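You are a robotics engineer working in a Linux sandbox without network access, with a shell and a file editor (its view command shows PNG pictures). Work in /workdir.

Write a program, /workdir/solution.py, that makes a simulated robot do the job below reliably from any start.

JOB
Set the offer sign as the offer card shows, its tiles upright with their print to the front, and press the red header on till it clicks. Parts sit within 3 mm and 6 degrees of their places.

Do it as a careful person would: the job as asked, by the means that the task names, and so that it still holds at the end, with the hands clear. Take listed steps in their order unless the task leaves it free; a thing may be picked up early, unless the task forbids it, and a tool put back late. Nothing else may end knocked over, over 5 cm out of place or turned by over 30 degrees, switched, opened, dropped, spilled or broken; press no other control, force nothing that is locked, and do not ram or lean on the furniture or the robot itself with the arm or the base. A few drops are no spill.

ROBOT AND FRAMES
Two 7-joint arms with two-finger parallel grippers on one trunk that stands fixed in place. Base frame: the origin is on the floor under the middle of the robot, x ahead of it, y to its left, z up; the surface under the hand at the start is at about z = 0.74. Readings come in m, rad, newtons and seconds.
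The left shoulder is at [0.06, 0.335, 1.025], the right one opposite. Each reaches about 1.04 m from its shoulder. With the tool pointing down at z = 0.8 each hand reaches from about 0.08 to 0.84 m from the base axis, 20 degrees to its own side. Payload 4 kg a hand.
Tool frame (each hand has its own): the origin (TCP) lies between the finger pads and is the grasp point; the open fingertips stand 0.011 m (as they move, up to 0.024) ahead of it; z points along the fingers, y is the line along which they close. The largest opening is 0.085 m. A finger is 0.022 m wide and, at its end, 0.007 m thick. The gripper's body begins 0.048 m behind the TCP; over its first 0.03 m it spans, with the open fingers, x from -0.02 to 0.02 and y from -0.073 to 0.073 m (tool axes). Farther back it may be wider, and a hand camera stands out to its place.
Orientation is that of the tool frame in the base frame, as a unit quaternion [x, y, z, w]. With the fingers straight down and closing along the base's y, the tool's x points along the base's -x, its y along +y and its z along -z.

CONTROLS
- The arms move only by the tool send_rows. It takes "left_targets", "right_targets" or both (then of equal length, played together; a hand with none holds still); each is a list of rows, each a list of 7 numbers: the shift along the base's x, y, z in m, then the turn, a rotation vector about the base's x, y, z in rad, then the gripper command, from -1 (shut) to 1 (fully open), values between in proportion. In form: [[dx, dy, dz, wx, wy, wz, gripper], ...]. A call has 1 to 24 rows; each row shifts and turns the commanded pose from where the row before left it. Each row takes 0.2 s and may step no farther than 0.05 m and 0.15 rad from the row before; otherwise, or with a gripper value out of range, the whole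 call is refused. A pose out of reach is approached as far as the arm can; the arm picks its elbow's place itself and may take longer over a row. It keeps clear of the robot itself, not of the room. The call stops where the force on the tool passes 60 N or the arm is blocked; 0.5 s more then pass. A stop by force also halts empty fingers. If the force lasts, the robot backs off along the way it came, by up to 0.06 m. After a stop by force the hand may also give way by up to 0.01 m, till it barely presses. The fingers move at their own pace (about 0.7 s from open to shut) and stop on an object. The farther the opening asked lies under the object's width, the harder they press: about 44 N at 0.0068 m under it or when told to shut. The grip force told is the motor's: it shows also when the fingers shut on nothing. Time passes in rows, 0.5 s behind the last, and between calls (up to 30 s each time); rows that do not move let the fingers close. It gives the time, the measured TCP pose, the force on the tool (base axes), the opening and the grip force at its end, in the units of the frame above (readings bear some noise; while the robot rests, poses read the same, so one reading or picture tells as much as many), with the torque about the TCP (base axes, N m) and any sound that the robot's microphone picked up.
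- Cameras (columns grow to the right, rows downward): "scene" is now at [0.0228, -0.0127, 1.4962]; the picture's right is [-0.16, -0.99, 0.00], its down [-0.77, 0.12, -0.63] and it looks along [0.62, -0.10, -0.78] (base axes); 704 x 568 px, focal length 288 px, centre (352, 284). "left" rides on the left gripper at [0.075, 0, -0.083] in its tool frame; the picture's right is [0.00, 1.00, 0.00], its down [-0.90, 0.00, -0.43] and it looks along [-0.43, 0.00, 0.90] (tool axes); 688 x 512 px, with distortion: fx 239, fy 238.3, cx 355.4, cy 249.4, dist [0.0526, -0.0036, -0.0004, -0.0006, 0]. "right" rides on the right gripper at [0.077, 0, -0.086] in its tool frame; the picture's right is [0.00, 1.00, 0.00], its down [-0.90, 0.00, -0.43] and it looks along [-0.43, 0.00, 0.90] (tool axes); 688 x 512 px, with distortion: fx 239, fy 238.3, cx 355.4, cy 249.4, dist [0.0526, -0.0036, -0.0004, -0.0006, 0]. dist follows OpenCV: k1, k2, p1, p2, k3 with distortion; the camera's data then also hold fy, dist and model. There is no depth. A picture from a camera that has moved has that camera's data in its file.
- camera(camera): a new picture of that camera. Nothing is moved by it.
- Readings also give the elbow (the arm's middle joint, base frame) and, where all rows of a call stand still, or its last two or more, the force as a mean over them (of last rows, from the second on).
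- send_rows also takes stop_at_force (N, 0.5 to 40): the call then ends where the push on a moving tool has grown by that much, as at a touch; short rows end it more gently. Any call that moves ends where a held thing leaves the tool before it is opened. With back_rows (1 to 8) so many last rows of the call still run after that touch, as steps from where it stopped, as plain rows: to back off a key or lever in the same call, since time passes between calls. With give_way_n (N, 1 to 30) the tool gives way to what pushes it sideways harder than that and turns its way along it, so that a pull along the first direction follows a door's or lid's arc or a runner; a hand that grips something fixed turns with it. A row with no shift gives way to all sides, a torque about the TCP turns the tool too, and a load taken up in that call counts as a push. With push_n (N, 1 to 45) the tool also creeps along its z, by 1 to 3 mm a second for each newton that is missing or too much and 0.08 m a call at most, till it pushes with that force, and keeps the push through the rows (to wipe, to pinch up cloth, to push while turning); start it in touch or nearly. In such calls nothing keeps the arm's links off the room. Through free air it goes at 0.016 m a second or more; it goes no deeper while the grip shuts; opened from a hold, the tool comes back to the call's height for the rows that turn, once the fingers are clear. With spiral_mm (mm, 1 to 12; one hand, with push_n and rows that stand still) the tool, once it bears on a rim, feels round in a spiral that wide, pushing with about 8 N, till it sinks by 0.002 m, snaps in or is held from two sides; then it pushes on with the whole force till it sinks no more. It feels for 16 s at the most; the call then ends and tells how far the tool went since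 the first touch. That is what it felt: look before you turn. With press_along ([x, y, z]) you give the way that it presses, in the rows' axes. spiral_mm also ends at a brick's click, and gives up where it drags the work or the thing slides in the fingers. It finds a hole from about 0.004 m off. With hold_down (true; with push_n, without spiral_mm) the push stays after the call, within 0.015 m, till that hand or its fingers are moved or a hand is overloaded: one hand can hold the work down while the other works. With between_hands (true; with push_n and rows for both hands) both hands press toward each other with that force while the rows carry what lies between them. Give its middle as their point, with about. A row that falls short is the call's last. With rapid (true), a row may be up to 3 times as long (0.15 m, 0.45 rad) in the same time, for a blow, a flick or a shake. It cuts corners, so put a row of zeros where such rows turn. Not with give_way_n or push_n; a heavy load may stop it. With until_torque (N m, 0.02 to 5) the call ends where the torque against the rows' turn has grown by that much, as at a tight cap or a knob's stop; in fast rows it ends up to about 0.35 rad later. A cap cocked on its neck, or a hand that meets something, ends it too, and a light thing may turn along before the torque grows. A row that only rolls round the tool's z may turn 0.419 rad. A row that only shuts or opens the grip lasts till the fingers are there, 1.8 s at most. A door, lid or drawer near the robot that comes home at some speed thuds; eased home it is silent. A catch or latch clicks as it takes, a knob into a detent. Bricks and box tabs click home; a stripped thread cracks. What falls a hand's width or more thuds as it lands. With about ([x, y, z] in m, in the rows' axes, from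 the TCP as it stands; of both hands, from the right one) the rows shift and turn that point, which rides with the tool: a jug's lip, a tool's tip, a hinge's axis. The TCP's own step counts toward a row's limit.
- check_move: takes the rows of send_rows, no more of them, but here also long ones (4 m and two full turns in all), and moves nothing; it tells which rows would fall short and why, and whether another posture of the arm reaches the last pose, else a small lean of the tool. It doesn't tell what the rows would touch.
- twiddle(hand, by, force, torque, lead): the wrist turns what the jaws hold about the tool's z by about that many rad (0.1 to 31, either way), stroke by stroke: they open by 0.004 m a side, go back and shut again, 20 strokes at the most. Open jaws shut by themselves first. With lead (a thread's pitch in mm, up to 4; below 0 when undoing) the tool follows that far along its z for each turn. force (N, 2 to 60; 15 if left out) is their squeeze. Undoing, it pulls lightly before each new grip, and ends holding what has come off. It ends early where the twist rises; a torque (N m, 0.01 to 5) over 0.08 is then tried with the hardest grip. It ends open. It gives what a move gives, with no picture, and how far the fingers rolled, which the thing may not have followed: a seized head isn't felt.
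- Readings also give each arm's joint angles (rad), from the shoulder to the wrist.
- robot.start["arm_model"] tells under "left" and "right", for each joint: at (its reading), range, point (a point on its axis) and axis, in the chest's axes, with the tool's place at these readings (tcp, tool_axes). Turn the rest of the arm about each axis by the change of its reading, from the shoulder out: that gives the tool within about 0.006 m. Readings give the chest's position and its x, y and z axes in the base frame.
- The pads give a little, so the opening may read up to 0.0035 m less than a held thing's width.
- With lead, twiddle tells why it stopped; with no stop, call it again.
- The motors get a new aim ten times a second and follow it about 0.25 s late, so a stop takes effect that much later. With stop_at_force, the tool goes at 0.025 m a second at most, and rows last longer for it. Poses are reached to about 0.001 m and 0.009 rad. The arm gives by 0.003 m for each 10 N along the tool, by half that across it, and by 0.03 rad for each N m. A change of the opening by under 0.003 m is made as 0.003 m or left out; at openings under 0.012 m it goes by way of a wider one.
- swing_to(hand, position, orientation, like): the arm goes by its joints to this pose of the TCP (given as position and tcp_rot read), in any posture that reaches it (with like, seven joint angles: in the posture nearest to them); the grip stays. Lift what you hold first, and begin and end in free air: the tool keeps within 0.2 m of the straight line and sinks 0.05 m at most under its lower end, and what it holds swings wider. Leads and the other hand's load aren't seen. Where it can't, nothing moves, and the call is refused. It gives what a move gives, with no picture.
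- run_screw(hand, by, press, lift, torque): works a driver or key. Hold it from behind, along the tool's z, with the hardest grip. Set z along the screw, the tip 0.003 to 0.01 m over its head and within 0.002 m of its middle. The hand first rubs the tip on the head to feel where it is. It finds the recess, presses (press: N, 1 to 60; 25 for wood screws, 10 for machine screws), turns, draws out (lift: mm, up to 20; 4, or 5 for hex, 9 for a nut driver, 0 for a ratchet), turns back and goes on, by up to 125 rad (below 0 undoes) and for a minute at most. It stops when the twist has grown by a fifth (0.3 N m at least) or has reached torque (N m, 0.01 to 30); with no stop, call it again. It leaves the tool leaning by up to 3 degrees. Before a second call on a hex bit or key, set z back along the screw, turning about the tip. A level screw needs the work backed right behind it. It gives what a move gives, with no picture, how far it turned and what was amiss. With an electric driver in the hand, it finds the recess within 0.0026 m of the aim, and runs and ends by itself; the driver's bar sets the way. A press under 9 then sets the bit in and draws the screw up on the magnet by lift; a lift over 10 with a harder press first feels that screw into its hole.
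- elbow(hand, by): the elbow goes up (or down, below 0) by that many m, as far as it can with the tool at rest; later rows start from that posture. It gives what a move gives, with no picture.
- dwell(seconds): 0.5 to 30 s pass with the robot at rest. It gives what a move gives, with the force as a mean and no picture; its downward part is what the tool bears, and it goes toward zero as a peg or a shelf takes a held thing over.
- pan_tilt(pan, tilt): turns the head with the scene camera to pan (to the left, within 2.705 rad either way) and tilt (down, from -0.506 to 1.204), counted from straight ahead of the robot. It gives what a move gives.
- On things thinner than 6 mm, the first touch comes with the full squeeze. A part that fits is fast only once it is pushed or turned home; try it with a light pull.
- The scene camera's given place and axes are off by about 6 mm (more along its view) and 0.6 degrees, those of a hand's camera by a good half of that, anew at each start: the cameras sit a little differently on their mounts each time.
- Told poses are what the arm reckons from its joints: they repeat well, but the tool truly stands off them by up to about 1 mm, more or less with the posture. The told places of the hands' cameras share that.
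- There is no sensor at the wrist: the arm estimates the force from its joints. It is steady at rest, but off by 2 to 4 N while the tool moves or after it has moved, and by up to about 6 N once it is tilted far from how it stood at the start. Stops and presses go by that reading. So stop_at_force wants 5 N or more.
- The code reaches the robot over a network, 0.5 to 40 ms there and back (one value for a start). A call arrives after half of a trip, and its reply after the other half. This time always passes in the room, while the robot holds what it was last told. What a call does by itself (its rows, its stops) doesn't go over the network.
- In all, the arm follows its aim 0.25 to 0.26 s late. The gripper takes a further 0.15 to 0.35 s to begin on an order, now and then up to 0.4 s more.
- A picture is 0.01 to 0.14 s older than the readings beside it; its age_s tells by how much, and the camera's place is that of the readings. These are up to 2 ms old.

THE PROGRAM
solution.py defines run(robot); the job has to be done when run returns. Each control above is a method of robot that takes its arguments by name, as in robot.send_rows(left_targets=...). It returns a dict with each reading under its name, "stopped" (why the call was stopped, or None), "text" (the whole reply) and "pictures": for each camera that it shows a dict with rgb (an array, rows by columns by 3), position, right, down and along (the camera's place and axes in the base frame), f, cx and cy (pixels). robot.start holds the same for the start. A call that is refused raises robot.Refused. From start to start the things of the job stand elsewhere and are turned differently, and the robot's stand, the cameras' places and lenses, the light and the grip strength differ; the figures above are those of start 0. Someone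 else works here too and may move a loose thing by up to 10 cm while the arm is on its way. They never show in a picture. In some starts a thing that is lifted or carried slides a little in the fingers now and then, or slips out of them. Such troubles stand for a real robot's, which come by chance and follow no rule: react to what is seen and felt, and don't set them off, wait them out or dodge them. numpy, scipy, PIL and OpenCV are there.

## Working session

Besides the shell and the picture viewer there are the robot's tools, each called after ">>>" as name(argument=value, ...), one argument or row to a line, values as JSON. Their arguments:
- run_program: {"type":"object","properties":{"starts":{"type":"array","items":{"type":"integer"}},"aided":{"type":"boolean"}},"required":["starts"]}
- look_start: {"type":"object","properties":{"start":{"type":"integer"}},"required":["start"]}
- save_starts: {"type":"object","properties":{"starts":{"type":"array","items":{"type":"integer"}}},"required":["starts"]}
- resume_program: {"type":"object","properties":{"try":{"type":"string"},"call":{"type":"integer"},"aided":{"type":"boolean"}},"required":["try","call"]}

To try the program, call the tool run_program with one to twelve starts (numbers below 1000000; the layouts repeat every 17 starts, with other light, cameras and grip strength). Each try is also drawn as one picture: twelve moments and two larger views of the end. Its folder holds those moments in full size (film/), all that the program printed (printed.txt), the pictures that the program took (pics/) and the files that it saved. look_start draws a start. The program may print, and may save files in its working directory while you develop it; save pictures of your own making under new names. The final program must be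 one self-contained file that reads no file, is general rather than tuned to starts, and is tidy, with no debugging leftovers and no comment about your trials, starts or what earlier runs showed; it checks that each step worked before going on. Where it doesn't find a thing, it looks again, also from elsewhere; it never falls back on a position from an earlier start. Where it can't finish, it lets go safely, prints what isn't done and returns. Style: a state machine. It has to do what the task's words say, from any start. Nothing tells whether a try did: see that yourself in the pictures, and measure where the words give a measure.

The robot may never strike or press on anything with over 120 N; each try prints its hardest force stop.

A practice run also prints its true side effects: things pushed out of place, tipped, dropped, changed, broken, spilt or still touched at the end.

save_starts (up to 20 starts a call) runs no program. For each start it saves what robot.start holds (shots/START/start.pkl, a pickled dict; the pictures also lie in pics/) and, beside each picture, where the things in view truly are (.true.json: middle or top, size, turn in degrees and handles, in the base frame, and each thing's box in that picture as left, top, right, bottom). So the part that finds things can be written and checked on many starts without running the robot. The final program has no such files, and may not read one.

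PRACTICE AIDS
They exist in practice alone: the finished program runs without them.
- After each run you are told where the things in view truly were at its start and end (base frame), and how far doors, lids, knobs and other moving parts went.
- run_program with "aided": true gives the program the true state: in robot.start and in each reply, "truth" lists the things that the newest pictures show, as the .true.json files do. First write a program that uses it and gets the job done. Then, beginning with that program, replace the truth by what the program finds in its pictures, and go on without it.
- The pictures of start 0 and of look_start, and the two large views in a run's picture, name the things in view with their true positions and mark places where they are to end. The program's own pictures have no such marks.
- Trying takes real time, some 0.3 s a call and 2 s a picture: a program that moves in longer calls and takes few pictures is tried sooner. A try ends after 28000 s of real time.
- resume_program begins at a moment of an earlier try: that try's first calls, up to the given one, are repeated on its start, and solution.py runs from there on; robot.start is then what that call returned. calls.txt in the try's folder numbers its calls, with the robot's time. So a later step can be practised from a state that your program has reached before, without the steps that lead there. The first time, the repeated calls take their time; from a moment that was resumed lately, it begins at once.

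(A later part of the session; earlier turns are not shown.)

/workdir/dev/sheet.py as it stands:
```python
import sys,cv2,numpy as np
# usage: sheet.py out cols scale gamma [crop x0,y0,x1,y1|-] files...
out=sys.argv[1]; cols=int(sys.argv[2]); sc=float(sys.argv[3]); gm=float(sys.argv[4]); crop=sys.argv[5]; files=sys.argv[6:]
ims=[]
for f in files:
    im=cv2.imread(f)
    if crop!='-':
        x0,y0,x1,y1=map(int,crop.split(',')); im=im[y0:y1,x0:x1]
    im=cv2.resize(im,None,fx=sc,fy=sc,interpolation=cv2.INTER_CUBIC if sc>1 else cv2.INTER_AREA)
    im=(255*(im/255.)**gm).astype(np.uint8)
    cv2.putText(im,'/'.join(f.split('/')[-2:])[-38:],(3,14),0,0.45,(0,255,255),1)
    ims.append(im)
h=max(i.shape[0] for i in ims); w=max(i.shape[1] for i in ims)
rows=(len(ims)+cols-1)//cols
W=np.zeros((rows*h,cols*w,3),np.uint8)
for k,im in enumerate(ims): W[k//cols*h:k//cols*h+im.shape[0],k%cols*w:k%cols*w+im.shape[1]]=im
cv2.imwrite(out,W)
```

```bash
cd /workdir && cat src/p4.py; cat dev/hook.py dev/build.py dev/ld.py dev/sub.py
```

```text
# ---------------------------------------------------------------- the job

SIDES = {"left": 1, "right": -1}
PLACES = list(itertools.product(range(ROWS), range(COLUMNS)))
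TILE_OPENING, TILE_LOOSE, HEADER_OPENING = 0.062, 0.056, 0.055
TILE_TILTS = 22, 26, 30, 33, 46, 52
NUDGES = [(0, 0), (1, 0), (-1, 0), (0, 1), (0, -1), (1, 1), (-1, -1), (1, -1), (-1, 1)]


class Unfinished(Exception):
    """The job can't go on."""


def tile_grip(tilt):
    """The tool in a tile's axes, holding its side edges near the top."""
    return shift(z=0.017) @ leaning(tilt) @ shift(z=-0.01)


def header_grip(side, tilt, along):
    """The tool in the header's axes, holding its faces and leaning over one end."""
    return shift(0, side * along, 0.011) @ turn("z", -side * math.pi / 2) @ leaning(tilt) @ shift(z=-0.003)


class Job:
    """The state machine: each state is a method that does one step, checks it and gives the next state."""

    def __init__(self, robot):
        self.robot = robot
        self.arms = {hand: Arm(robot, hand) for hand in HANDS}
        self.arm = None
        self.frame, self.stands, self.header = None, {}, None
        self.card, self.sources = None, {}
        self.open_places = list(PLACES)
        self.held = None
        self.visits = collections.Counter()

    # ------------------------------------------------------------ getting about and looking

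    def park(self, arm):
        middle = 0 if self.frame is None else self.frame[1, 3]
        pose = shift(0.45, middle + 0.34 * SIDES[arm.hand], 1.08) @ leaning(25)
        if apart(arm.aim, pose)[0] > 0.01:
            arm.travel(pose)

    def use(self, hand):
        """Gives an arm to work with, once the other one is out of its way."""
        for other in self.arms.values():
            if other.hand != hand:
                self.park(other)
        self.arm = self.arms[hand]
        return self.arm

    def nearest_hand(self, pose):
        return "left" if pose[1, 3] > 0 else "right"

    def scene(self):
        for arm in self.arms.values():
            self.park(arm)
        picture = self.robot.camera(camera="scene")["pictures"]["scene"]
        return View(picture, View.told(picture))

    def lookouts(self, hand, middle):
        """Pictures of the table round a point, from one place after another."""
        arm = self.use(hand)
        for back, inward, height in ((0.13, 0, 1.05), (0.2, 0.08, 1.1), (0.07, -0.05, 1.13)):
            x, y = np.clip(middle[0, 3] - back, 0.33, 0.65), middle[1, 3] - inward * SIDES[hand]
            arm.travel(shift(x, y, height) @ leaning(25))
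            yield arm.look()

    def search(self, hand, shape, material, middle, spread):
        """The exact pose of a thing that is on the table within a spread of a middle, or None."""
        for view in self.lookouts(hand, middle):
            for guess in sweep(view, shape, material, middle, spread):
                pose = measure(view, shape, material, guess)
                if pose is not None:
                    return on_table(*pose[:2, 3], heading(pose))
        return None

    def seen_frame(self, view):
        """The frame as one picture shows it, so that what is held can be lined up with it there; or None."""
        pose, share = fit([view], FRAME, "dark", self.frame, (0.005, 0.005, 0.0015, 0.005, 0.005, 0.01), reaches=(6, 4, 2.5, 1.5))
        return pose if share > 0.45 else None

    def view_front(self, arm):
        arm.move(lifted(arm.aim), self.frame @ shift(-0.18, 0.04 * SIDES[arm.hand], CLEAR_HEIGHT - TABLE) @ leaning(33))
        return arm.look()

    # ------------------------------------------------------------ states: finding and reading

    def calibrate(self):
        for hand, arm in self.arms.items():
            self.park(arm)
            if not arm.calibrate(self.robot.start["pictures"][hand]):
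                arm.calibrate(arm.look().picture)
        return self.survey

    def survey(self):
        view, ahead = self.scene(), on_table(0.7, 0)
        frames = sweep(view, FRAME, "dark", ahead, (0.22, 0.33, 0.4))
        stands = sweep(view, STAND, "wood", ahead, (0.3, 0.6, 0.78), 2)
        middle, spread = (frames[0], (0.045, 0.045, 0.13)) if frames else (ahead, (0.22, 0.33, 0.4))
        self.frame = self.search(self.nearest_hand(middle), FRAME, "dark", middle, spread)
        if self.frame is None:
            self.robot.pan_tilt(pan=0, tilt=0.85)
            return self.survey
        for hand, side in SIDES.items():
            beside = [stand for stand in stands if side * (stand[1, 3] - self.frame[1, 3]) > 0]
            self.stands[hand] = beside[0] if beside else self.frame @ shift(-0.05, 0.3 * side)
        return self.read_offer

    def read_offer(self):
        eyes = [("left", 0.08, 1.07), ("left", 0.13, 1.04), ("left", 0.05, 1.1)]
        for hand, back, height in eyes[self.attempt(self.read_offer) % 3:] + [("right", 0.08, 1.07)]:
            arm, x, y = self.use(hand), self.frame[0, 3], self.frame[1, 3] + 0.3 * SIDES[hand]
            middle = np.array([x + 0.22, y, TABLE + 0.13])
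            tool = arm.vantage(np.array([x - back, y, height]), middle + grid([0], (-0.18, 0.18), (-0.13, 0.1)))
            if tool is not None and arm.travel(tool):
                self.card = read_card(arm.look(), middle)
                if self.card:
                    return self.read_tiles
        return self.read_offer

    def read_tiles(self):
        attempt, prints = self.attempt(self.read_tiles), {}
        for hand in HANDS:
            stand = self.locate_stand(hand)
            eye = (stand @ shift(-0.21, 0, 0.2) @ shift(*0.03 * np.array(NUDGES[attempt])))[:3, 3]
            tool = self.arm.vantage(eye, apply(stand, grid((-0.1, 0.1), (-0.1, 0.1), (0, 0.05))))
            if tool is None or not self.arm.travel(tool):
                return self.read_tiles
            prints.update({(hand, slot): shown for slot, shown in enumerate(read_stand(self.arm.look(), stand))})
        likeness = np.array([[shown.likeness(self.card[place]) for shown in prints.values()] for place in self.open_places])
        places, tiles = linear_sum_assignment(-likeness)
        if likeness[places, tiles].min() < 0.89 - 0.015 * attempt:
            return self.read_offer
        self.sources = {self.open_places[place]: list(prints)[tile] for place, tile in zip(places, tiles)}
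        return self.pick_tile

    def locate_stand(self, hand):
        stand = self.search(hand, STAND, "wood", self.stands[hand], (0.135, 0.135, 0.65))
        if stand is None:
            raise Unfinished(f"the {hand} tile stand isn't to be found")
        self.stands[hand] = stand
        return stand

    # ------------------------------------------------------------ states: the tiles

    def mouth(self, frame, column):
        """The middle of a column's opening at the top of the frame."""
        return levelled(frame @ shift(*place_in_frame(0, column)[:2, 3], FRAME_TOP))

    def pick_tile(self):
        place = self.open_places[0]
        side, slot = self.sources[place]
        tile, above = self.stands[side] @ STAND_SLOTS[slot], raised(self.mouth(self.frame, place[1]), 0.04)
        cost, hand, tilt = min(
            (posture(hand, np.array([raised(tile, 0.2), tile]) @ tile_grip(tilt))[1] + posture(hand, above @ tile_grip(tilt))[1]
             + 3 * (hand != side) + (tilt > 40), hand, tilt) for hand in HANDS for tilt in TILE_TILTS)
        if cost == math.inf:
            raise Unfinished("a tile is out of reach")
        arm, grip = self.use(hand), tile_grip(tilt)
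        arm.opening = TILE_OPENING
        arm.travel(raised(tile @ grip, 0.05), tile @ grip)
        view = arm.look()
        stand = measure(view, STAND, "wood", self.stands[side])
        if stand is None:
            return self.find_stand
        self.stands[side] = on_table(*stand[:2, 3], heading(stand))
        tile = find_standing_tile(view, self.stands[side] @ STAND_SLOTS[slot])
        if tile is None or not arm.move(raised(levelled(tile) @ grip, 0.035), levelled(tile) @ grip, pace=0.01, stop_at_force=10):
            return self.find_stand
        tile = find_standing_tile(arm.look(), levelled(tile))
        if tile is None:
            return self.find_stand
        if abs(arm.grip(0) - TILE_SIZE[1]) > 0.004:
            arm.grip(TILE_OPENING)
            return self.find_stand
        self.held = placed((inv(arm.tool) @ tile)[:3, 3] * (1, 0, 1), inv(grip)[:3, :3])
        arm.move(raised(arm.aim, 0.025), pace=0.008)
        return self.carry_tile

    def find_stand(self):
        self.locate_stand(self.sources[self.open_places[0]][0])
        return self.pick_tile

    def holds(self, width):
        return abs(self.arm["finger_gap"] - width) < 0.004

    def carry_tile(self):
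        above = raised(self.mouth(self.frame, self.open_places[0][1]), TILE_SIZE[2] / 2 + 0.016)
        self.arm.carry(above @ inv(self.held))
        return self.insert_tile if self.holds(TILE_SIZE[1]) else self.find_dropped_tile

    def insert_tile(self):
        arm, column = self.arm, self.open_places[0][1]
        for nudge in NUDGES[:1] + NUDGES:
            for _ in range(3):
                view = arm.look()
                frame, tile = self.seen_frame(view), find_held_tile(view, arm.tool @ self.held)
                if tile is not None:
                    self.held = inv(arm.tool) @ tile
                mouth = self.mouth(self.frame if frame is None else frame, column) @ shift(*0.0013 * np.array(nudge))
                above = raised(mouth, TILE_SIZE[2] / 2 + 0.007) @ inv(self.held)
                distance, angle = apart(arm.tool, above)
                arm.move(above, pace=0.01)
                if distance < 0.004 and angle < 0.06:
                    break
            if not self.holds(TILE_SIZE[1]):
                return self.find_dropped_tile
            arm.move(raised(above, -0.026), pace=0.005, stop_at_force=8)
            if above[2, 3] - arm.tool[2, 3] > 0.019:
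                arm.grip(TILE_LOOSE)
                return self.check_tile
            arm.move(raised(above, 0.003), pace=0.01)
        raise Unfinished("a tile doesn't go into the frame")

    def check_tile(self):
        place = self.open_places[0]
        view = self.view_front(self.arm)
        frame = self.seen_frame(view)
        if not shows_tile(view, (self.frame if frame is None else frame) @ place_in_frame(*place), self.card[place].colour):
            return self.find_dropped_tile
        self.open_places.pop(0)
        return self.pick_tile if self.open_places else self.find_header

    def find_dropped_tile(self):
        raise Unfinished("a tile was dropped")

    # ------------------------------------------------------------ states: the header

    def find_header(self):
        middle = self.frame @ shift(-0.15) if self.header is None else self.header
        bars = find_bars(self.scene(), middle, (0.3, 0.5))
        middle = bars[0] if bars else middle
        for view in self.lookouts(self.nearest_hand(middle), middle):
            for bar in find_bars(view, middle, (0.3, 0.4)):
                self.header = measure_header(view, bar)
                if self.header is not None:
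                    return self.pick_header if self.header[2, 2] > 0.9 else self.right_header
        raise Unfinished("the header isn't to be found")

    def right_header(self):
        raise Unfinished("the header lies on its side")

    def seat(self, frame):
        """The header's pose when it is home on the frame."""
        return levelled(frame @ shift(0.0003, 0, FRAME_TOP + HEADER_SIZE[2] / 2 - HEADER_SKIRT))

    def pick_header(self):
        header, seat = self.header, self.seat(self.frame)
        choices = []
        for hand, tilt, along in itertools.product(HANDS, (20, 30, 40, 50), (0, 0.025)):
            grip = header_grip(SIDES[hand], tilt, along)
            cost = posture(hand, np.array([header, raised(header, 0.22), raised(seat, 0.02)]) @ grip)[1]
            choices.append((cost + tilt / 50 + 10 * along, hand, grip))
        _, hand, grip = min(choices, key=lambda choice: choice[0])
        arm = self.use(hand)
        arm.opening = HEADER_OPENING
        arm.travel(raised(header @ grip, 0.06), header @ grip)
        header = measure(arm.look(), HEADER, "red", header)
        if header is None:
            return self.find_header
        header = levelled(header)
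        if not arm.move(raised(header @ grip, 0.035), header @ grip, pace=0.01, stop_at_force=10):
            return self.find_header
        header = measure(arm.look(), HEADER, "red", header)
        if header is None:
            return self.find_header
        if abs(arm.grip(0) - HEADER_SIZE[0]) > 0.004:
            arm.grip(HEADER_OPENING)
            return self.find_header
        self.held = inv(arm.tool) @ header
        arm.move(raised(arm.aim, 0.02), pace=0.008)
        return self.set_header

    def set_header(self):
        arm = self.arm
        arm.clicked = False
        for nudge in NUDGES[:1] + NUDGES:
            before = self.seat(self.frame) @ shift(-0.045, 0, HEADER_SKIRT + 0.015)
            arm.carry(before @ inv(self.held))
            if not self.holds(HEADER_SIZE[0]):
                return self.find_header
            view = arm.look()
            header, share = fit([view], HEADER, "red", arm.tool @ self.held, (0.001, 0.008, 0.005, 0.08, 0.005, 0.01), reaches=(8, 4, 2.5, 1.5))
            if share > 0.45:
                self.held = inv(arm.tool) @ header
            frame = self.seen_frame(view)
            seated = self.seat(self.frame if frame is None else frame) @ shift(*0.0015 * np.array(nudge)) @ inv(self.held)
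            arm.move(shift(-0.045, 0, HEADER_SKIRT + 0.012) @ seated, raised(seated, HEADER_SKIRT + 0.012), raised(seated, HEADER_SKIRT + 0.004), pace=0.015)
            arm.move(raised(seated, -0.004), pace=0.003, stop_at_force=10)
            if arm.tool[2, 3] - seated[2, 3] < HEADER_SKIRT - 0.004:
                arm.grip(HEADER_OPENING)
                arm.move(raised(arm.aim, 0.05))
                return self.press_header
        raise Unfinished("the header doesn't go onto the frame")

    def press_header(self):
        top = self.seat(self.frame) @ shift(z=HEADER_SIZE[2] / 2)
        arm = self.arm
        touch = top @ shift(0.009, 0, 0.006) @ leaning(33) @ shift(z=-0.024)
        arm.opening = 0
        arm.travel(raised(touch, 0.02))
        arm.move(raised(touch, -0.005), pace=0.004, stop_at_force=8)
        for _ in range(16):
            if arm.clicked or np.linalg.norm(arm["force"]) > 51:
                break
            arm.push(0.003)
        arm.move(raised(touch, 0.03), pace=0.01)
        arm.grip(FULL_GAP)
        return self.check_sign if arm.clicked else self.press_header

    def check_sign(self):
        self.view_front(self.arm)
        return None

    # ------------------------------------------------------------ the machine

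    def attempt(self, state):
        """How often the job has been in a state before, since the last tile went in."""
        return self.visits[state.__name__, len(self.open_places)] - 1

    def step(self, state):
        self.visits[state.__name__, len(self.open_places)] += 1
        if self.attempt(state) > 5:
            raise Unfinished(f"the step '{state.__name__}' keeps failing")
        return state()

    def run(self, state=None):
        state = state or self.calibrate
        try:
            while state:
                state = self.step(state)
            print("The sign is set and the header is on.")
        except (Unfinished, self.robot.Refused) as trouble:
            print(f"Not done: {trouble}; {len(self.open_places)} tiles are missing and the header isn't on.")
        for arm in self.arms.values():
            self.park(arm)


def run(robot):
    Job(robot).run()


# ======== DEV HOOK
import pickle, sys, os, time, traceback, base64, zlib
np.set_printoptions(precision=4,suppress=True,linewidth=200)
LOG=open('log.txt','w')
def log(*a):
    print(*a,file=LOG); LOG.flush()
def vec(T): return np.r_[T[:3,3],Rotation.from_matrix(T[:3,:3]).as_rotvec()]
class Spy:
    def __init__(s,robot): s._r=robot; s.n=0; s.start=robot.start; s.Refused=robot.Refused; s.t=0; s.notes=[]; s.state=''; s.truth=None; s.elb=0
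    def __getattr__(s,name):
        f=getattr(s._r,name)
        def call(**kw):
            s.n+=1
            try: r=f(**kw)
            except s.Refused as e:
                log(f'  #{s.n}',name,'REFUSED',str(e)[:150]); raise
            s.t=r.get('time',s.t)
            hs=[h for h in HANDS if h+'_targets' in kw or kw.get('hand')==h]
            if name!='camera':
                log(f'  #{s.n}',name,{k:(len(v) if 'targets' in k else v) for k,v in kw.items() if k not in('position','orientation','like','hand')},'t',s.t,*[(h[0],r[h+'_position'],'F',r[h+'_force'],'gap',r[h+'_finger_gap'],'elb',np.round(r[h+'_elbow'],2).tolist(),np.round(r[h+'_joint angles'][4:],1).tolist()) for h in hs if h+'_position' in r],r.get('stopped') or '',r.get('heard') or '')
                if r.get('stopped'): s.notes.append(f"#{s.n} {s.state}: {r['stopped'].split(': ')[-1][:22]}")
            if r.get('heard') and s.state!='insert_tile': s.notes.append(f"#{s.n} {s.state}: {str(r['heard'])[:30]}") if 'check' not in s.state else 0
            if 'left_elbow' in r: s.elb=max(s.elb,r['left_elbow'][1])
            if 'truth' in r: s.truth=r['truth']
            return r
        return call
_look=Arm.look
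def look(self):
    v=_look(self); r=self.robot
    d={'pic':{k:x for k,x in v.picture.items() if k!='rgb'},'pose':v.pose,'hand':self.hand,'gap':float(self['finger_gap']),'tool':self.tool,'mount':self.mount,'truth':getattr(r,'truth',None),'job':snapshot(JOB)}
    name=f'v{r.n:03d}_{r.state}_{self.hand[0]}'
    pickle.dump(d,open(name+'.pkl','wb')); cv2.imwrite(name+'.png',v.picture['rgb'][:,:,::-1]); log(f'  #{r.n} look',name)
    return v
Arm.look=look
_fit=fit
def fit(views,shape,material,pose,slack,start=None,reaches=(4,2.5,1.5)):
    p,q=_fit(views,shape,material,pose,slack,start,reaches)
    if JOB.robot.state!='read_tiles' or shape is STAND: log('    fit',next((k for k,v in globals().items() if v is shape),'?'),material,round(q,2),(vec(inv(pose)@p)*1000).round(1),'at',p[:3,3])
    return p,q
def snapshot(job):
    d={k:v for k,v in job.__dict__.items() if k not in('robot','arms','arm','card')}
    d['card']=job.card and {k:v.__dict__ for k,v in job.card.items()}
    d['arm']=job.arm and job.arm.hand
    d['arms']={h:{k:v for k,v in a.__dict__.items() if k not in('robot','reply')} for h,a in job.arms.items()}
    return d
_step=Job.step
def step(self,state):
    r=self.robot; r.state=state.__name__
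    log('STATE',r.state,'after call',r.n,'t',r.t,'open',len(self.open_places))
    pickle.dump((r.state,snapshot(self)),open(f's{r.n:03d}_{r.state}.pkl','wb'))
    nxt=_step(self,state)
    if self.visits[state.__name__,len(self.open_places)]>1: r.notes.append(f'again {state.__name__}/{len(self.open_places)}')
    return DIVERT(self,nxt) if nxt else None
Job.step=step
DIVERT=lambda job,nxt:nxt
RESUME=None
def run(robot):
    global JOB
    spy=Spy(robot); state=None
    if RESUME:
        spy.n,name,d=pickle.loads(zlib.decompress(base64.b64decode(RESUME)))
        JOB=job=Job.__new__(Job); job.__dict__.update(d); job.robot=spy; job.arms={}
        reply=robot.send_rows(**{h+'_targets':[[0]*6+[2*d['arms'][h]['opening']/FULL_GAP-1]] for h in HANDS}); spy.n+=1
        for h in HANDS:
            a=Arm.__new__(Arm); a.__dict__.update(d['arms'][h]); a.robot=spy; a.reply=reply; job.arms[h]=a
        job.arm=job.arms.get(d['arm'])
        for k,v in (d['card'] or {}).items():
            p=Print.__new__(Print); p.__dict__.update(v); job.card[k]=p
        state=getattr(job,name); job.visits.clear()
    else: JOB=job=Job(spy)
    if state:
        first=[state]; job.calibrate=state
    try: job.run()
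    except Exception: traceback.print_exc(file=sys.stdout)
    print('t',spy.t,'calls',spy.n,'elb',spy.elb,'cpu',round(time.process_time()),'; '.join(spy.notes)[:700])
import sys,glob,pickle,base64,zlib,os
# usage: build.py final | dev [extra.py] [resume=runs/X/sNNN_state.pkl[:state]]
s=''.join(open(f).read() for f in sorted(glob.glob('/workdir/src/p*.py')))
if sys.argv[1]!='final':
    s+=open('/workdir/dev/hook.py').read()
    for a in sys.argv[2:]:
        if a.startswith('resume='):
            f,_,st=a[7:].partition(':'); name,d=pickle.load(open(f,'rb')); n=int(os.path.basename(f)[1:].split('_')[0])
            s+='\nRESUME=%r\n'%base64.b64encode(zlib.compress(pickle.dumps((n,st or name,d)))).decode(); print('resume at call',n,st or name)
        else: s+='\n'+open(a).read()
compile(s,'solution.py','exec'); open('/workdir/solution.py','w').write(s); print(len(s.split('\n')),'lines')
import sys; sys.path.insert(0,'/workdir/dev')
from lib import *
import collections
def loadv(f):
    d=pickle.load(open(f,'rb')); pic=dict(d['pic']); pic['rgb']=cv2.imread(f[:-4]+'.png')[:,:,::-1].copy()
    return View(pic,d['tool']@d['mount'],[apply(d['tool'],p) for p in gripper_bulk(d['gap'])]),d
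def sub(f,*pairs):
    p=open(f).read()
    for a,b in pairs:
        assert p.count(a)==1,(f,a,p.count(a))
        p=p.replace(a,b)
    open(f,'w').write(p)
```

```bash
cd /workdir && grep -n "STATE find_header" -A60 runs/011_start6/log.txt | cut -c1-260 | head -64; cat dev/lib.py
```

```text
397:STATE find_header after call 244 t 429.6 open 0
398-  #245 swing_to {} t 434.0 ('l', [0.4498, 0.3799, 1.0803], 'F', [0.6, -1.0, -0.9], 'gap', 0.0557, 'elb', [0.04, 0.25, 1.44], [-0.4, 0.9, 0.6])  
399-  #246 send_rows {'left_targets': 3} t 435.1 ('l', [0.4498, 0.3799, 1.0802], 'F', [0.6, -0.9, -0.9], 'gap', 0.0557, 'elb', [0.04, 0.25, 1.44], [-0.4, 0.9, 0.6])  
400-  #248 swing_to {} t 440.8 ('l', [0.4237, 0.0393, 1.0496], 'F', [1.0, -0.1, -1.3], 'gap', 0.0557, 'elb', [0.09, 0.25, 1.44], [0.3, 0.9, -0.9])  
401-  #249 send_rows {'left_targets': 3} t 441.9 ('l', [0.4238, 0.0395, 1.0497], 'F', [1.0, -0.1, -1.4], 'gap', 0.0557, 'elb', [0.09, 0.25, 1.44], [0.3, 0.9, -0.9])  
402-  #250 look v250_find_header_l
403-    fit ? red 0.96 [-0.6  0.9 -0.5  0.7 -2.4 -1. ] at [0.538  0.026  0.7585]
404-    fit ? red 0.29 [ 1.  -1.2 -0.  -0.1 -0.4 27.4] at [0.54   0.0224 0.753 ]
405-STATE pick_header after call 250 t 441.9 open 0
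406-  #251 swing_to {} t 448.1 ('l', [0.5376, 0.0269, 1.0497], 'F', [-0.2, -0.6, -0.3], 'gap', 0.0557, 'elb', [0.22, 0.26, 1.41], [-0.3, 1.1, 0.8])  
407-  #252 send_rows {'left_targets': 7} t 450.0 ('l', [0.5383, 0.0265, 0.8324], 'F', [-1.1, -1.0, 0.1], 'gap', 0.0557, 'elb', [0.31, 0.24, 1.35], [-0.3, 0.5, 1.0])  
408-  #253 look v253_pick_header_l
409-    fit HEADER red 0.93 [ 0.2  0.2  0.9 -2.8  0.2 -1.7] at [0.5382 0.0262 0.7595]
410-  #254 send_rows {'left_targets': 7, 'stop_at_force': 10} t 453.0 ('l', [0.5375, 0.0268, 0.7728], 'F', [0.2, -0.6, 0.5], 'gap', 0.0557, 'elb', [0.35, 0.24, 1.32], [-0.3, 0.4, 1.0])  
411-  #255 look v255_pick_header_l
412-    fit HEADER red 0.99 [-0.2 -0.5 -0.8  0.4  0.4 -2. ] at [0.5381 0.0257 0.7587]
413-  #256 send_rows {'left_targets': 1} t 455.0 ('l', [0.5377, 0.0267, 0.7732], 'F', [0.5, -1.3, -0.6], 'gap', 0.026, 'elb', [0.35, 0.24, 1.32], [-0.3, 0.4, 1.0])  
414-  #257 send_rows {'left_targets': 3} t 456.1 ('l', [0.5372, 0.0271, 0.7932], 'F', [0.6, 0.5, -0.1], 'gap', 0.026, 'elb', [0.33, 0.23, 1.33], [-0.3, 0.4, 1.0])  
415-STATE set_header after call 257 t 456.1 open 0
416-  #258 send_rows {'left_targets': 10} t 458.7 ('l', [0.625, 0.0415, 0.9638], 'F', [1.3, -0.3, -0.5], 'gap', 0.026, 'elb', [0.34, 0.26, 1.33], [-0.3, 1.2, 1.3])  
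417-  #259 look v259_set_header_l
418-    fit HEADER red 1.0 [ 0.1 -0.1 -0.6 -4.2 -0.4  4.4] at [0.625  0.0403 0.9487]
419-    fit FRAME dark 0.35 [ 3.1 -3.3 -1.9  7.1 -8.1 11.9] at [0.6725 0.037  0.7381]
420-  #260 send_rows {'left_targets': 6} t 460.2 ('l', [0.6586, 0.0421, 0.9599], 'F', [0.1, 0.3, 0.4], 'gap', 0.0, 'elb', [0.37, 0.26, 1.3], [-0.2, 1.3, 1.3]) stopped in row 5 (left hand): the held thing left the tool; the commanded pose is now the measured on
421-  #261 send_rows {'left_targets': 9, 'stop_at_force': 10} t 462.5 ('l', [0.6691, 0.0414, 0.943], 'F', [-1.1, 2.1, 6.9], 'gap', 0.0, 'elb', [0.38, 0.26, 1.29], [-0.2, 1.3, 1.3])  
422-  #262 send_rows {'left_targets': 1} t 464.3 ('l', [0.6694, 0.0418, 0.9431], 'F', [0.7, 0.3, -0.4], 'gap', 0.0547, 'elb', [0.38, 0.26, 1.29], [-0.2, 1.3, 1.3])  
423-  #263 send_rows {'left_targets': 2} t 465.2 ('l', [0.6692, 0.041, 0.9864], 'F', [0.2, -1.1, -0.3], 'gap', 0.0547, 'elb', [0.37, 0.26, 1.3], [-0.2, 1.4, 1.3])  
424-STATE press_header after call 263 t 465.2 open 0
425-  #264 send_rows {'left_targets': 5} t 466.9 ('l', [0.5596, 0.0414, 1.0505], 'F', [0.1, -1.3, -0.9], 'gap', 0.0, 'elb', [0.28, 0.28, 1.38], [-0.2, 1.3, 1.2])  
426-  #265 swing_to {} t 473.7 ('l', [0.5601, 0.0403, 1.0499], 'F', [0.5, 0.5, 0.4], 'gap', 0.0, 'elb', [0.15, 0.21, 1.42], [0.3, 0.8, -0.8])  
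427-  #266 send_rows {'left_targets': 6} t 475.4 ('l', [0.6659, 0.0398, 0.9907], 'F', [-0.7, 0.5, -0.3], 'gap', 0.0, 'elb', [0.24, 0.17, 1.37], [0.2, 0.7, -0.7])  
428-  #267 send_rows {'left_targets': 7, 'stop_at_force': 8} t 477.4 ('l', [0.6652, 0.0403, 0.9652], 'F', [1.1, -0.1, 0.4], 'gap', 0.0, 'elb', [0.24, 0.17, 1.36], [0.2, 0.6, -0.7])  
429-  #268 send_rows {'left_targets': 1} t 478.1 ('l', [0.6657, 0.0401, 0.9623], 'F', [0.7, 0.8, -0.1], 'gap', 0.0, 'elb', [0.25, 0.16, 1.36], [0.2, 0.6, -0.7])  
430-  #269 send_rows {'left_targets': 1} t 478.9 ('l', [0.6657, 0.0401, 0.9591], 'F', [0.4, 0.2, -0.8], 'gap', 0.0, 'elb', [0.25, 0.16, 1.36], [0.2, 0.6, -0.7])  
431-  #270 send_rows {'left_targets': 1} t 479.6 ('l', [0.6658, 0.04, 0.9569], 'F', [0.7, 0.4, 0.5], 'gap', 0.0, 'elb', [0.25, 0.16, 1.36], [0.2, 0.6, -0.7])  
432-  #271 send_rows {'left_targets': 1} t 480.4 ('l', [0.6658, 0.0399, 0.9535], 'F', [0.9, -0.2, 0.0], 'gap', 0.0, 'elb', [0.25, 0.16, 1.36], [0.2, 0.6, -0.7])  
433-  #272 send_rows {'left_targets': 1} t 481.1 ('l', [0.6657, 0.0398, 0.9504], 'F', [1.3, -0.9, -0.1], 'gap', 0.0, 'elb', [0.25, 0.16, 1.36], [0.2, 0.6, -0.7])  
434-  #273 send_rows {'left_targets': 1} t 481.9 ('l', [0.6658, 0.0401, 0.9483], 'F', [0.7, 0.7, -0.5], 'gap', 0.0, 'elb', [0.25, 0.16, 1.36], [0.2, 0.6, -0.7])  
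435-  #274 send_rows {'left_targets': 1} t 482.6 ('l', [0.6658, 0.04, 0.9446], 'F', [1.1, -0.7, -1.2], 'gap', 0.0, 'elb', [0.25, 0.16, 1.36], [0.2, 0.6, -0.7])  
436-  #275 send_rows {'left_targets': 1} t 483.3 ('l', [0.6659, 0.0397, 0.9431], 'F', [1.6, 0.2, 1.4], 'gap', 0.0, 'elb', [0.25, 0.16, 1.36], [0.2, 0.6, -0.7])  
437-  #276 send_rows {'left_targets': 1} t 484.1 ('l', [0.6659, 0.0397, 0.9431], 'F', [0.6, 0.7, 4.7], 'gap', 0.0, 'elb', [0.25, 0.16, 1.36], [0.2, 0.6, -0.7])  
438-  #277 send_rows {'left_targets': 1} t 484.9 ('l', [0.6658, 0.0397, 0.9431], 'F', [-0.6, 1.4, 8.2], 'gap', 0.0, 'elb', [0.25, 0.16, 1.36], [0.2, 0.6, -0.7])  
439-  #278 send_rows {'left_targets': 1} t 485.6 ('l', [0.6657, 0.0398, 0.9431], 'F', [-1.7, 2.0, 12.0], 'gap', 0.0, 'elb', [0.25, 0.16, 1.36], [0.2, 0.6, -0.7])  
440-  #279 send_rows {'left_targets': 1} t 486.3 ('l', [0.6657, 0.0398, 0.943], 'F', [-2.9, 2.7, 15.4], 'gap', 0.0, 'elb', [0.25, 0.16, 1.36], [0.2, 0.6, -0.7])  
441-  #280 send_rows {'left_targets': 1} t 487.1 ('l', [0.6656, 0.0398, 0.943], 'F', [-4.6, 3.6, 19.2], 'gap', 0.0, 'elb', [0.25, 0.16, 1.36], [0.2, 0.5, -0.7])  
442-  #281 send_rows {'left_targets': 1} t 487.8 ('l', [0.6656, 0.0398, 0.943], 'F', [-6.3, 4.7, 22.8], 'gap', 0.0, 'elb', [0.25, 0.16, 1.36], [0.2, 0.5, -0.7])  
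443-  #282 send_rows {'left_targets': 1} t 488.6 ('l', [0.6655, 0.0399, 0.9429], 'F', [-7.8, 5.5, 26.4], 'gap', 0.0, 'elb', [0.25, 0.16, 1.36], [0.2, 0.5, -0.7])  
444-  #283 send_rows {'left_targets': 1} t 489.3 ('l', [0.6655, 0.0399, 0.9429], 'F', [-9.3, 6.4, 30.1], 'gap', 0.0, 'elb', [0.25, 0.16, 1.36], [0.2, 0.5, -0.7])  
445-  #284 send_rows {'left_targets': 9} t 491.7 ('l', [0.6655, 0.0399, 1.0002], 'F', [2.5, -0.7, -1.0], 'gap', 0.0, 'elb', [0.24, 0.18, 1.37], [0.2, 0.7, -0.7])  
446-  #285 send_rows {'left_targets': 1} t 493.4 ('l', [0.6654, 0.0399, 1.0004], 'F', [2.5, -0.8, -1.0], 'gap', 0.0851, 'elb', [0.24, 0.18, 1.37], [0.2, 0.7, -0.7])  
447-STATE press_header after call 285 t 493.4 open 0
448-  #286 swing_to {} t 494.3 ('l', [0.6658, 0.0397, 0.9907], 'F', [1.0, 0.3, -0.5], 'gap', 0.0851, 'elb', [0.24, 0.18, 1.37], [0.3, 0.7, -0.7])  
449-  #287 send_rows {'left_targets': 3} t 496.6 ('l', [0.6657, 0.04, 0.9908], 'F', [0.9, 0.1, -0.5], 'gap', 0.0, 'elb', [0.24, 0.18, 1.37], [0.3, 0.7, -0.7])  
450-  #288 send_rows {'left_targets': 7, 'stop_at_force': 8} t 498.6 ('l', [0.666, 0.0401, 0.9652], 'F', [0.7, -0.5, -1.1], 'gap', 0.0, 'elb', [0.25, 0.17, 1.36], [0.3, 0.6, -0.7])  
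451-  #289 send_rows {'left_targets': 1} t 499.3 ('l', [0.6659, 0.0402, 0.9626], 'F', [1.5, -0.1, 0.0], 'gap', 0.0, 'elb', [0.25, 0.17, 1.36], [0.3, 0.6, -0.7])  
452-  #290 send_rows {'left_targets': 1} t 500.1 ('l', [0.6655, 0.0404, 0.9588], 'F', [0.8, -0.3, -1.7], 'gap', 0.0, 'elb', [0.25, 0.17, 1.36], [0.3, 0.6, -0.7])  
453-  #291 send_rows {'left_targets': 1} t 500.8 ('l', [0.666, 0.0399, 0.9565], 'F', [1.2, 0.0, -0.5], 'gap', 0.0, 'elb', [0.25, 0.17, 1.36], [0.3, 0.6, -0.7])  
454-  #292 send_rows {'left_targets': 1} t 501.6 ('l', [0.6661, 0.04, 0.9533], 'F', [-0.2, -0.1, -0.9], 'gap', 0.0, 'elb', [0.25, 0.17, 1.36], [0.3, 0.6, -0.7])  
455-  #293 send_rows {'left_targets': 1} t 502.3 ('l', [0.6659, 0.0399, 0.9505], 'F', [0.6, 0.1, 0.6], 'gap', 0.0, 'elb', [0.25, 0.17, 1.36], [0.3, 0.6, -0.8])  
456-  #294 send_rows {'left_targets': 1} t 503.1 ('l', [0.6657, 0.04, 0.9479], 'F', [0.1, 0.7, -0.7], 'gap', 0.0, 'elb', [0.25, 0.16, 1.36], [0.3, 0.6, -0.8])  
457-  #295 send_rows {'left_targets': 1} t 503.8 ('l', [0.6656, 0.04, 0.9446], 'F', [1.2, 0.6, -1.3], 'gap', 0.0, 'elb', [0.25, 0.16, 1.36], [0.3, 0.6, -0.8])  
import pickle,glob,json,sys,os,time
import numpy as np
np.set_printoptions(precision=4,suppress=True,linewidth=200)
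for _f in sorted(glob.glob('/workdir/src/p*.py')): exec(compile(open(_f).read(),_f,'exec'))
def toolT(r,h): return placed(r[h+'_position'],Rotation.from_quat(r[h+'_tcp_rot']).as_matrix())
def draw(view,items,scale=2,gamma=.7,crop=None):
    im=(255*(view.image[:,:,::-1]/255)**gamma).astype(np.uint8); im=cv2.resize(im,None,fx=scale,fy=scale,interpolation=cv2.INTER_CUBIC); al=[]
    for sh,po in items:
        _,px,n=traced(view,sh,po)
        for u in px: cv2.circle(im,tuple(np.round((u+.5)*scale-.5).astype(int)),1,(255,0,255),-1); al.append(u)
    if crop:
        c=np.median(al,0)*scale if al else np.array(im.shape[1::-1])/2; c=np.clip(c,[crop[0]//2,crop[1]//2],[im.shape[1]-crop[0]//2,im.shape[0]-crop[1]//2]).astype(int)
        im=im[c[1]-crop[1]//2:c[1]+crop[1]//2,c[0]-crop[0]//2:c[0]+crop[0]//2]
    return im
def sheet(ims,cols,name='/workdir/pics/a.png'):
    h=max(i.shape[0] for i in ims); w=max(i.shape[1] for i in ims); W=np.zeros(((len(ims)+cols-1)//cols*h,cols*w,3),np.uint8)
    for k,im in enumerate(ims): W[k//cols*h:k//cols*h+im.shape[0],k%cols*w:k%cols*w+im.shape[1]]=im
    cv2.imwrite(name,W)
def vec(T): return np.r_[T[:3,3],Rotation.from_matrix(T[:3,:3]).as_rotvec()]
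```

```bash
cd /workdir && grep -n "STATE pick_header" -A48 runs/011_start7/log.txt | cut -c1-230; ls runs/011_start5 | tail -12; ls shots
```

```text
408:STATE pick_header after call 249 t 458.7 open 0
409-  #250 swing_to {} t 466.2 ('l', [0.5608, -0.0105, 1.05], 'F', [0.7, -0.7, 1.0], 'gap', 0.057, 'elb', [0.3, 0.28, 1.36], [2.2, -1.3, -1.3])  
410-  #251 send_rows {'left_targets': 7} t 468.1 ('l', [0.5637, -0.0113, 0.832], 'F', [1.4, -0.9, 1.4], 'gap', 0.057, 'elb', [0.4, 0.28, 1.27], [2.1, -1.0, -0.9])  
411-  #252 look v252_pick_header_l
412-    fit HEADER red 1.0 [-0.1  2.3  1.8 -0.3 -0.   0.9] at [ 0.5637 -0.0109  0.7603]
413-  #253 send_rows {'left_targets': 7, 'stop_at_force': 10} t 471.1 ('l', [0.564, -0.0088, 0.773], 'F', [0.6, -0.4, 0.4], 'gap', 0.057, 'elb', [0.42, 0.28, 1.23], [2.0, -0.9, -0.8])  
414-  #254 look v254_pick_header_l
415-    fit HEADER red 1.0 [-0.3 -1.4 -2.2  0.7 -0.3 -1.3] at [ 0.5632 -0.0122  0.7581]
416-  #255 send_rows {'left_targets': 1} t 472.8 ('l', [0.5641, -0.0088, 0.7734], 'F', [1.0, -0.5, 0.3], 'gap', 0.0259, 'elb', [0.42, 0.28, 1.23], [2.0, -0.9, -0.8])  
417-  #256 send_rows {'left_targets': 3} t 473.9 ('l', [0.5637, -0.0088, 0.7929], 'F', [-0.5, -0.4, -0.6], 'gap', 0.0259, 'elb', [0.41, 0.28, 1.25], [2.0, -1.0, -0.8])  
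418-STATE set_header after call 256 t 473.9 open 0
419-  #257 send_rows {'left_targets': 9} t 476.2 ('l', [0.6762, -0.0057, 0.9644], 'F', [0.3, -0.4, -0.1], 'gap', 0.0259, 'elb', [0.39, 0.27, 1.28], [2.1, -1.2, -1.3])  
420-  #258 look v258_set_header_l
421-    fit HEADER red 0.91 [ 0.5 -0.4 -0.2 -0.1  0.3  1.7] at [ 0.6762 -0.0097  0.9489]
422-    fit FRAME dark 0.6 [ 0.8 -0.9 -0.1  1.1 -2.3 -1.1] at [ 0.7205 -0.0101  0.7399]
423-  #259 send_rows {'left_targets': 6} t 478.1 ('l', [0.7208, -0.006, 0.9533], 'F', [0.8, -0.5, 0.3], 'gap', 0.0259, 'elb', [0.42, 0.27, 1.23], [2.1, -1.3, -1.4])  
424-  #260 send_rows {'left_targets': 6, 'stop_at_force': 10} t 479.9 ('l', [0.7203, -0.0057, 0.9407], 'F', [-0.8, 0.6, 5.3], 'gap', 0.0259, 'elb', [0.42, 0.27, 1.23], [2.1, -1.3, -1.4])  
425-  #261 send_rows {'left_targets': 1} t 481.6 ('l', [0.7202, -0.0056, 0.9406], 'F', [0.9, -0.8, 1.6], 'gap', 0.0547, 'elb', [0.42, 0.27, 1.23], [2.1, -1.3, -1.4])  
426-  #262 send_rows {'left_targets': 2} t 482.6 ('l', [0.7211, -0.0064, 0.987], 'F', [-0.1, -0.6, -1.0], 'gap', 0.0547, 'elb', [0.41, 0.27, 1.24], [2.2, -1.4, -1.5])  
427-STATE press_header after call 262 t 482.6 open 0
428-  #263 send_rows {'left_targets': 6} t 484.3 ('l', [0.5598, -0.0061, 1.0504], 'F', [0.4, -1.4, -0.6], 'gap', 0.0, 'elb', [0.28, 0.28, 1.38], [2.1, -1.2, -1.3])  
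429-  #264 swing_to {} t 491.0 ('l', [0.5603, -0.0094, 1.0504], 'F', [-1.0, 1.3, 0.1], 'gap', 0.0, 'elb', [0.19, 0.21, 1.41], [0.5, 0.9, -1.1])  
430-  #265 send_rows {'left_targets': 7} t 493.1 ('l', [0.7161, -0.0092, 0.9897], 'F', [-0.9, 0.7, -0.8], 'gap', 0.0, 'elb', [0.3, 0.17, 1.33], [0.5, 0.9, -0.8])  
431-  #266 send_rows {'left_targets': 7, 'stop_at_force': 8} t 495.0 ('l', [0.7163, -0.0091, 0.9711], 'F', [-1.3, 1.9, 6.5], 'gap', 0.0, 'elb', [0.31, 0.17, 1.33], [0.5, 0.8, -0.9])  
432-  #267 send_rows {'left_targets': 1} t 495.7 ('l', [0.7164, -0.0092, 0.971], 'F', [-3.8, 2.7, 9.9], 'gap', 0.0, 'elb', [0.31, 0.17, 1.33], [0.5, 0.8, -0.9])  
433-  #268 send_rows {'left_targets': 1} t 496.4 ('l', [0.7163, -0.0092, 0.9709], 'F', [-3.1, 2.8, 12.8], 'gap', 0.0, 'elb', [0.3, 0.17, 1.33], [0.5, 0.8, -0.9])  
434-  #269 send_rows {'left_targets': 1} t 497.2 ('l', [0.7163, -0.0092, 0.9709], 'F', [-5.8, 3.6, 16.2], 'gap', 0.0, 'elb', [0.3, 0.17, 1.33], [0.5, 0.8, -0.9])  
435-  #270 send_rows {'left_targets': 1} t 497.9 ('l', [0.7159, -0.0087, 0.97], 'F', [-6.6, 4.8, 19.0], 'gap', 0.0, 'elb', [0.3, 0.17, 1.33], [0.5, 0.8, -0.9])  snap
436-  #271 send_rows {'left_targets': 5} t 499.4 ('l', [0.7161, -0.0088, 1.0001], 'F', [-0.9, 1.1, -0.7], 'gap', 0.0, 'elb', [0.3, 0.17, 1.33], [0.4, 0.9, -0.8])  
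437-  #272 send_rows {'left_targets': 1} t 501.1 ('l', [0.7162, -0.0088, 1.0], 'F', [-0.8, 1.0, -0.3], 'gap', 0.0848, 'elb', [0.3, 0.17, 1.33], [0.4, 0.9, -0.8])  
438-STATE check_sign after call 272 t 501.1 open 0
439-  #273 send_rows {'left_targets': 6} t 503.0 ('l', [0.5389, 0.0307, 0.9898], 'F', [-0.9, 1.5, -0.5], 'gap', 0.0848, 'elb', [0.18, 0.22, 1.41], [0.6, 0.7, -1.2])  
440-  #274 look v274_check_sign_l
441-  #275 send_rows {'left_targets': 3} t 504.3 ('l', [0.5389, 0.0306, 1.0499], 'F', [0.4, 0.1, -0.7], 'gap', 0.0848, 'elb', [0.16, 0.24, 1.42], [0.5, 0.8, -1.0])  
442-  #276 swing_to {} t 511.1 ('l', [0.4496, 0.3304, 1.0804], 'F', [-1.6, 0.8, 0.1], 'gap', 0.0848, 'elb', [0.02, 0.25, 1.44], [-0.3, 0.9, 0.3])  
443-  #277 send_rows {'left_targets': 3} t 512.2 ('l', [0.4497, 0.3304, 1.0805], 'F', [-1.5, 0.8, 0.1], 'gap', 0.0848, 'elb', [0.02, 0.25, 1.44], [-0.3, 0.9, 0.3])  
v233_pick_tile_l.pkl
v233_pick_tile_l.png
v235_pick_tile_l.pkl
v235_pick_tile_l.png
v239_insert_tile_l.pkl
v239_insert_tile_l.png
v241_insert_tile_l.pkl
v241_insert_tile_l.png
v246_check_tile_l.pkl
v246_check_tile_l.png
v253_find_header_r.pkl
v253_find_header_r.png
0
1
10
11
12
13
14
15
16
2
3
4
5
6
7
8
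9
```

```bash
cd /workdir && python3 - <<'E'
import json,glob
for s in range(17):
    f=sorted(glob.glob(f'shots/{s}/pics/*scene*.true.json'))[0]
    d=json.load(open(f)); 
    L=d if isinstance(d,list) else d.get('things',d)
    out=[]
    for t in L:
        n=t.get('name','')
        if 'header' in n or 'frame' in n: out.append({k:v for k,v in t.items() if k not in('box',)})
    print(s,[ (o['name'],o.get('middle',o.get('top')),o.get('size'),o.get('turn')) for o in out] if s else out)
E
python3 dev/sheet.py pics/a.png 1 2 0.8 - runs/011_start5/v253_find_header_r.png
```

```text
0 [{'name': 'red sign header', 'centre': [0.505, -0.072, 0.759], 'size': [0.22, 0.026, 0.038], 'yaw': -63.0, 'tilt': 0, 'foot_top_z': [0.74, 0.778]}]
1 [('red sign header', None, [0.22, 0.026, 0.038], None)]
2 [('red sign header', None, [0.22, 0.026, 0.038], None)]
3 [('red sign header', None, [0.22, 0.026, 0.038], None)]
4 [('red sign header', None, [0.22, 0.026, 0.038], None)]
5 [('red sign header', None, [0.22, 0.026, 0.038], None)]
6 [('red sign header', None, [0.22, 0.026, 0.038], None)]
7 [('red sign header', None, [0.22, 0.026, 0.038], None)]
8 [('red sign header', None, [0.22, 0.026, 0.038], None)]
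9 [('red sign header', None, [0.22, 0.026, 0.038], None)]
10 [('red sign header', None, [0.22, 0.026, 0.038], None)]
11 [('red sign header', None, [0.22, 0.026, 0.038], None)]
12 [('red sign header', None, [0.22, 0.026, 0.038], None)]
13 [('red sign header', None, [0.22, 0.026, 0.038], None)]
14 [('red sign header', None, [0.22, 0.026, 0.038], None)]
15 [('red sign header', None, [0.22, 0.026, 0.038], None)]
16 [('red sign header', None, [0.22, 0.026, 0.038], None)]
```

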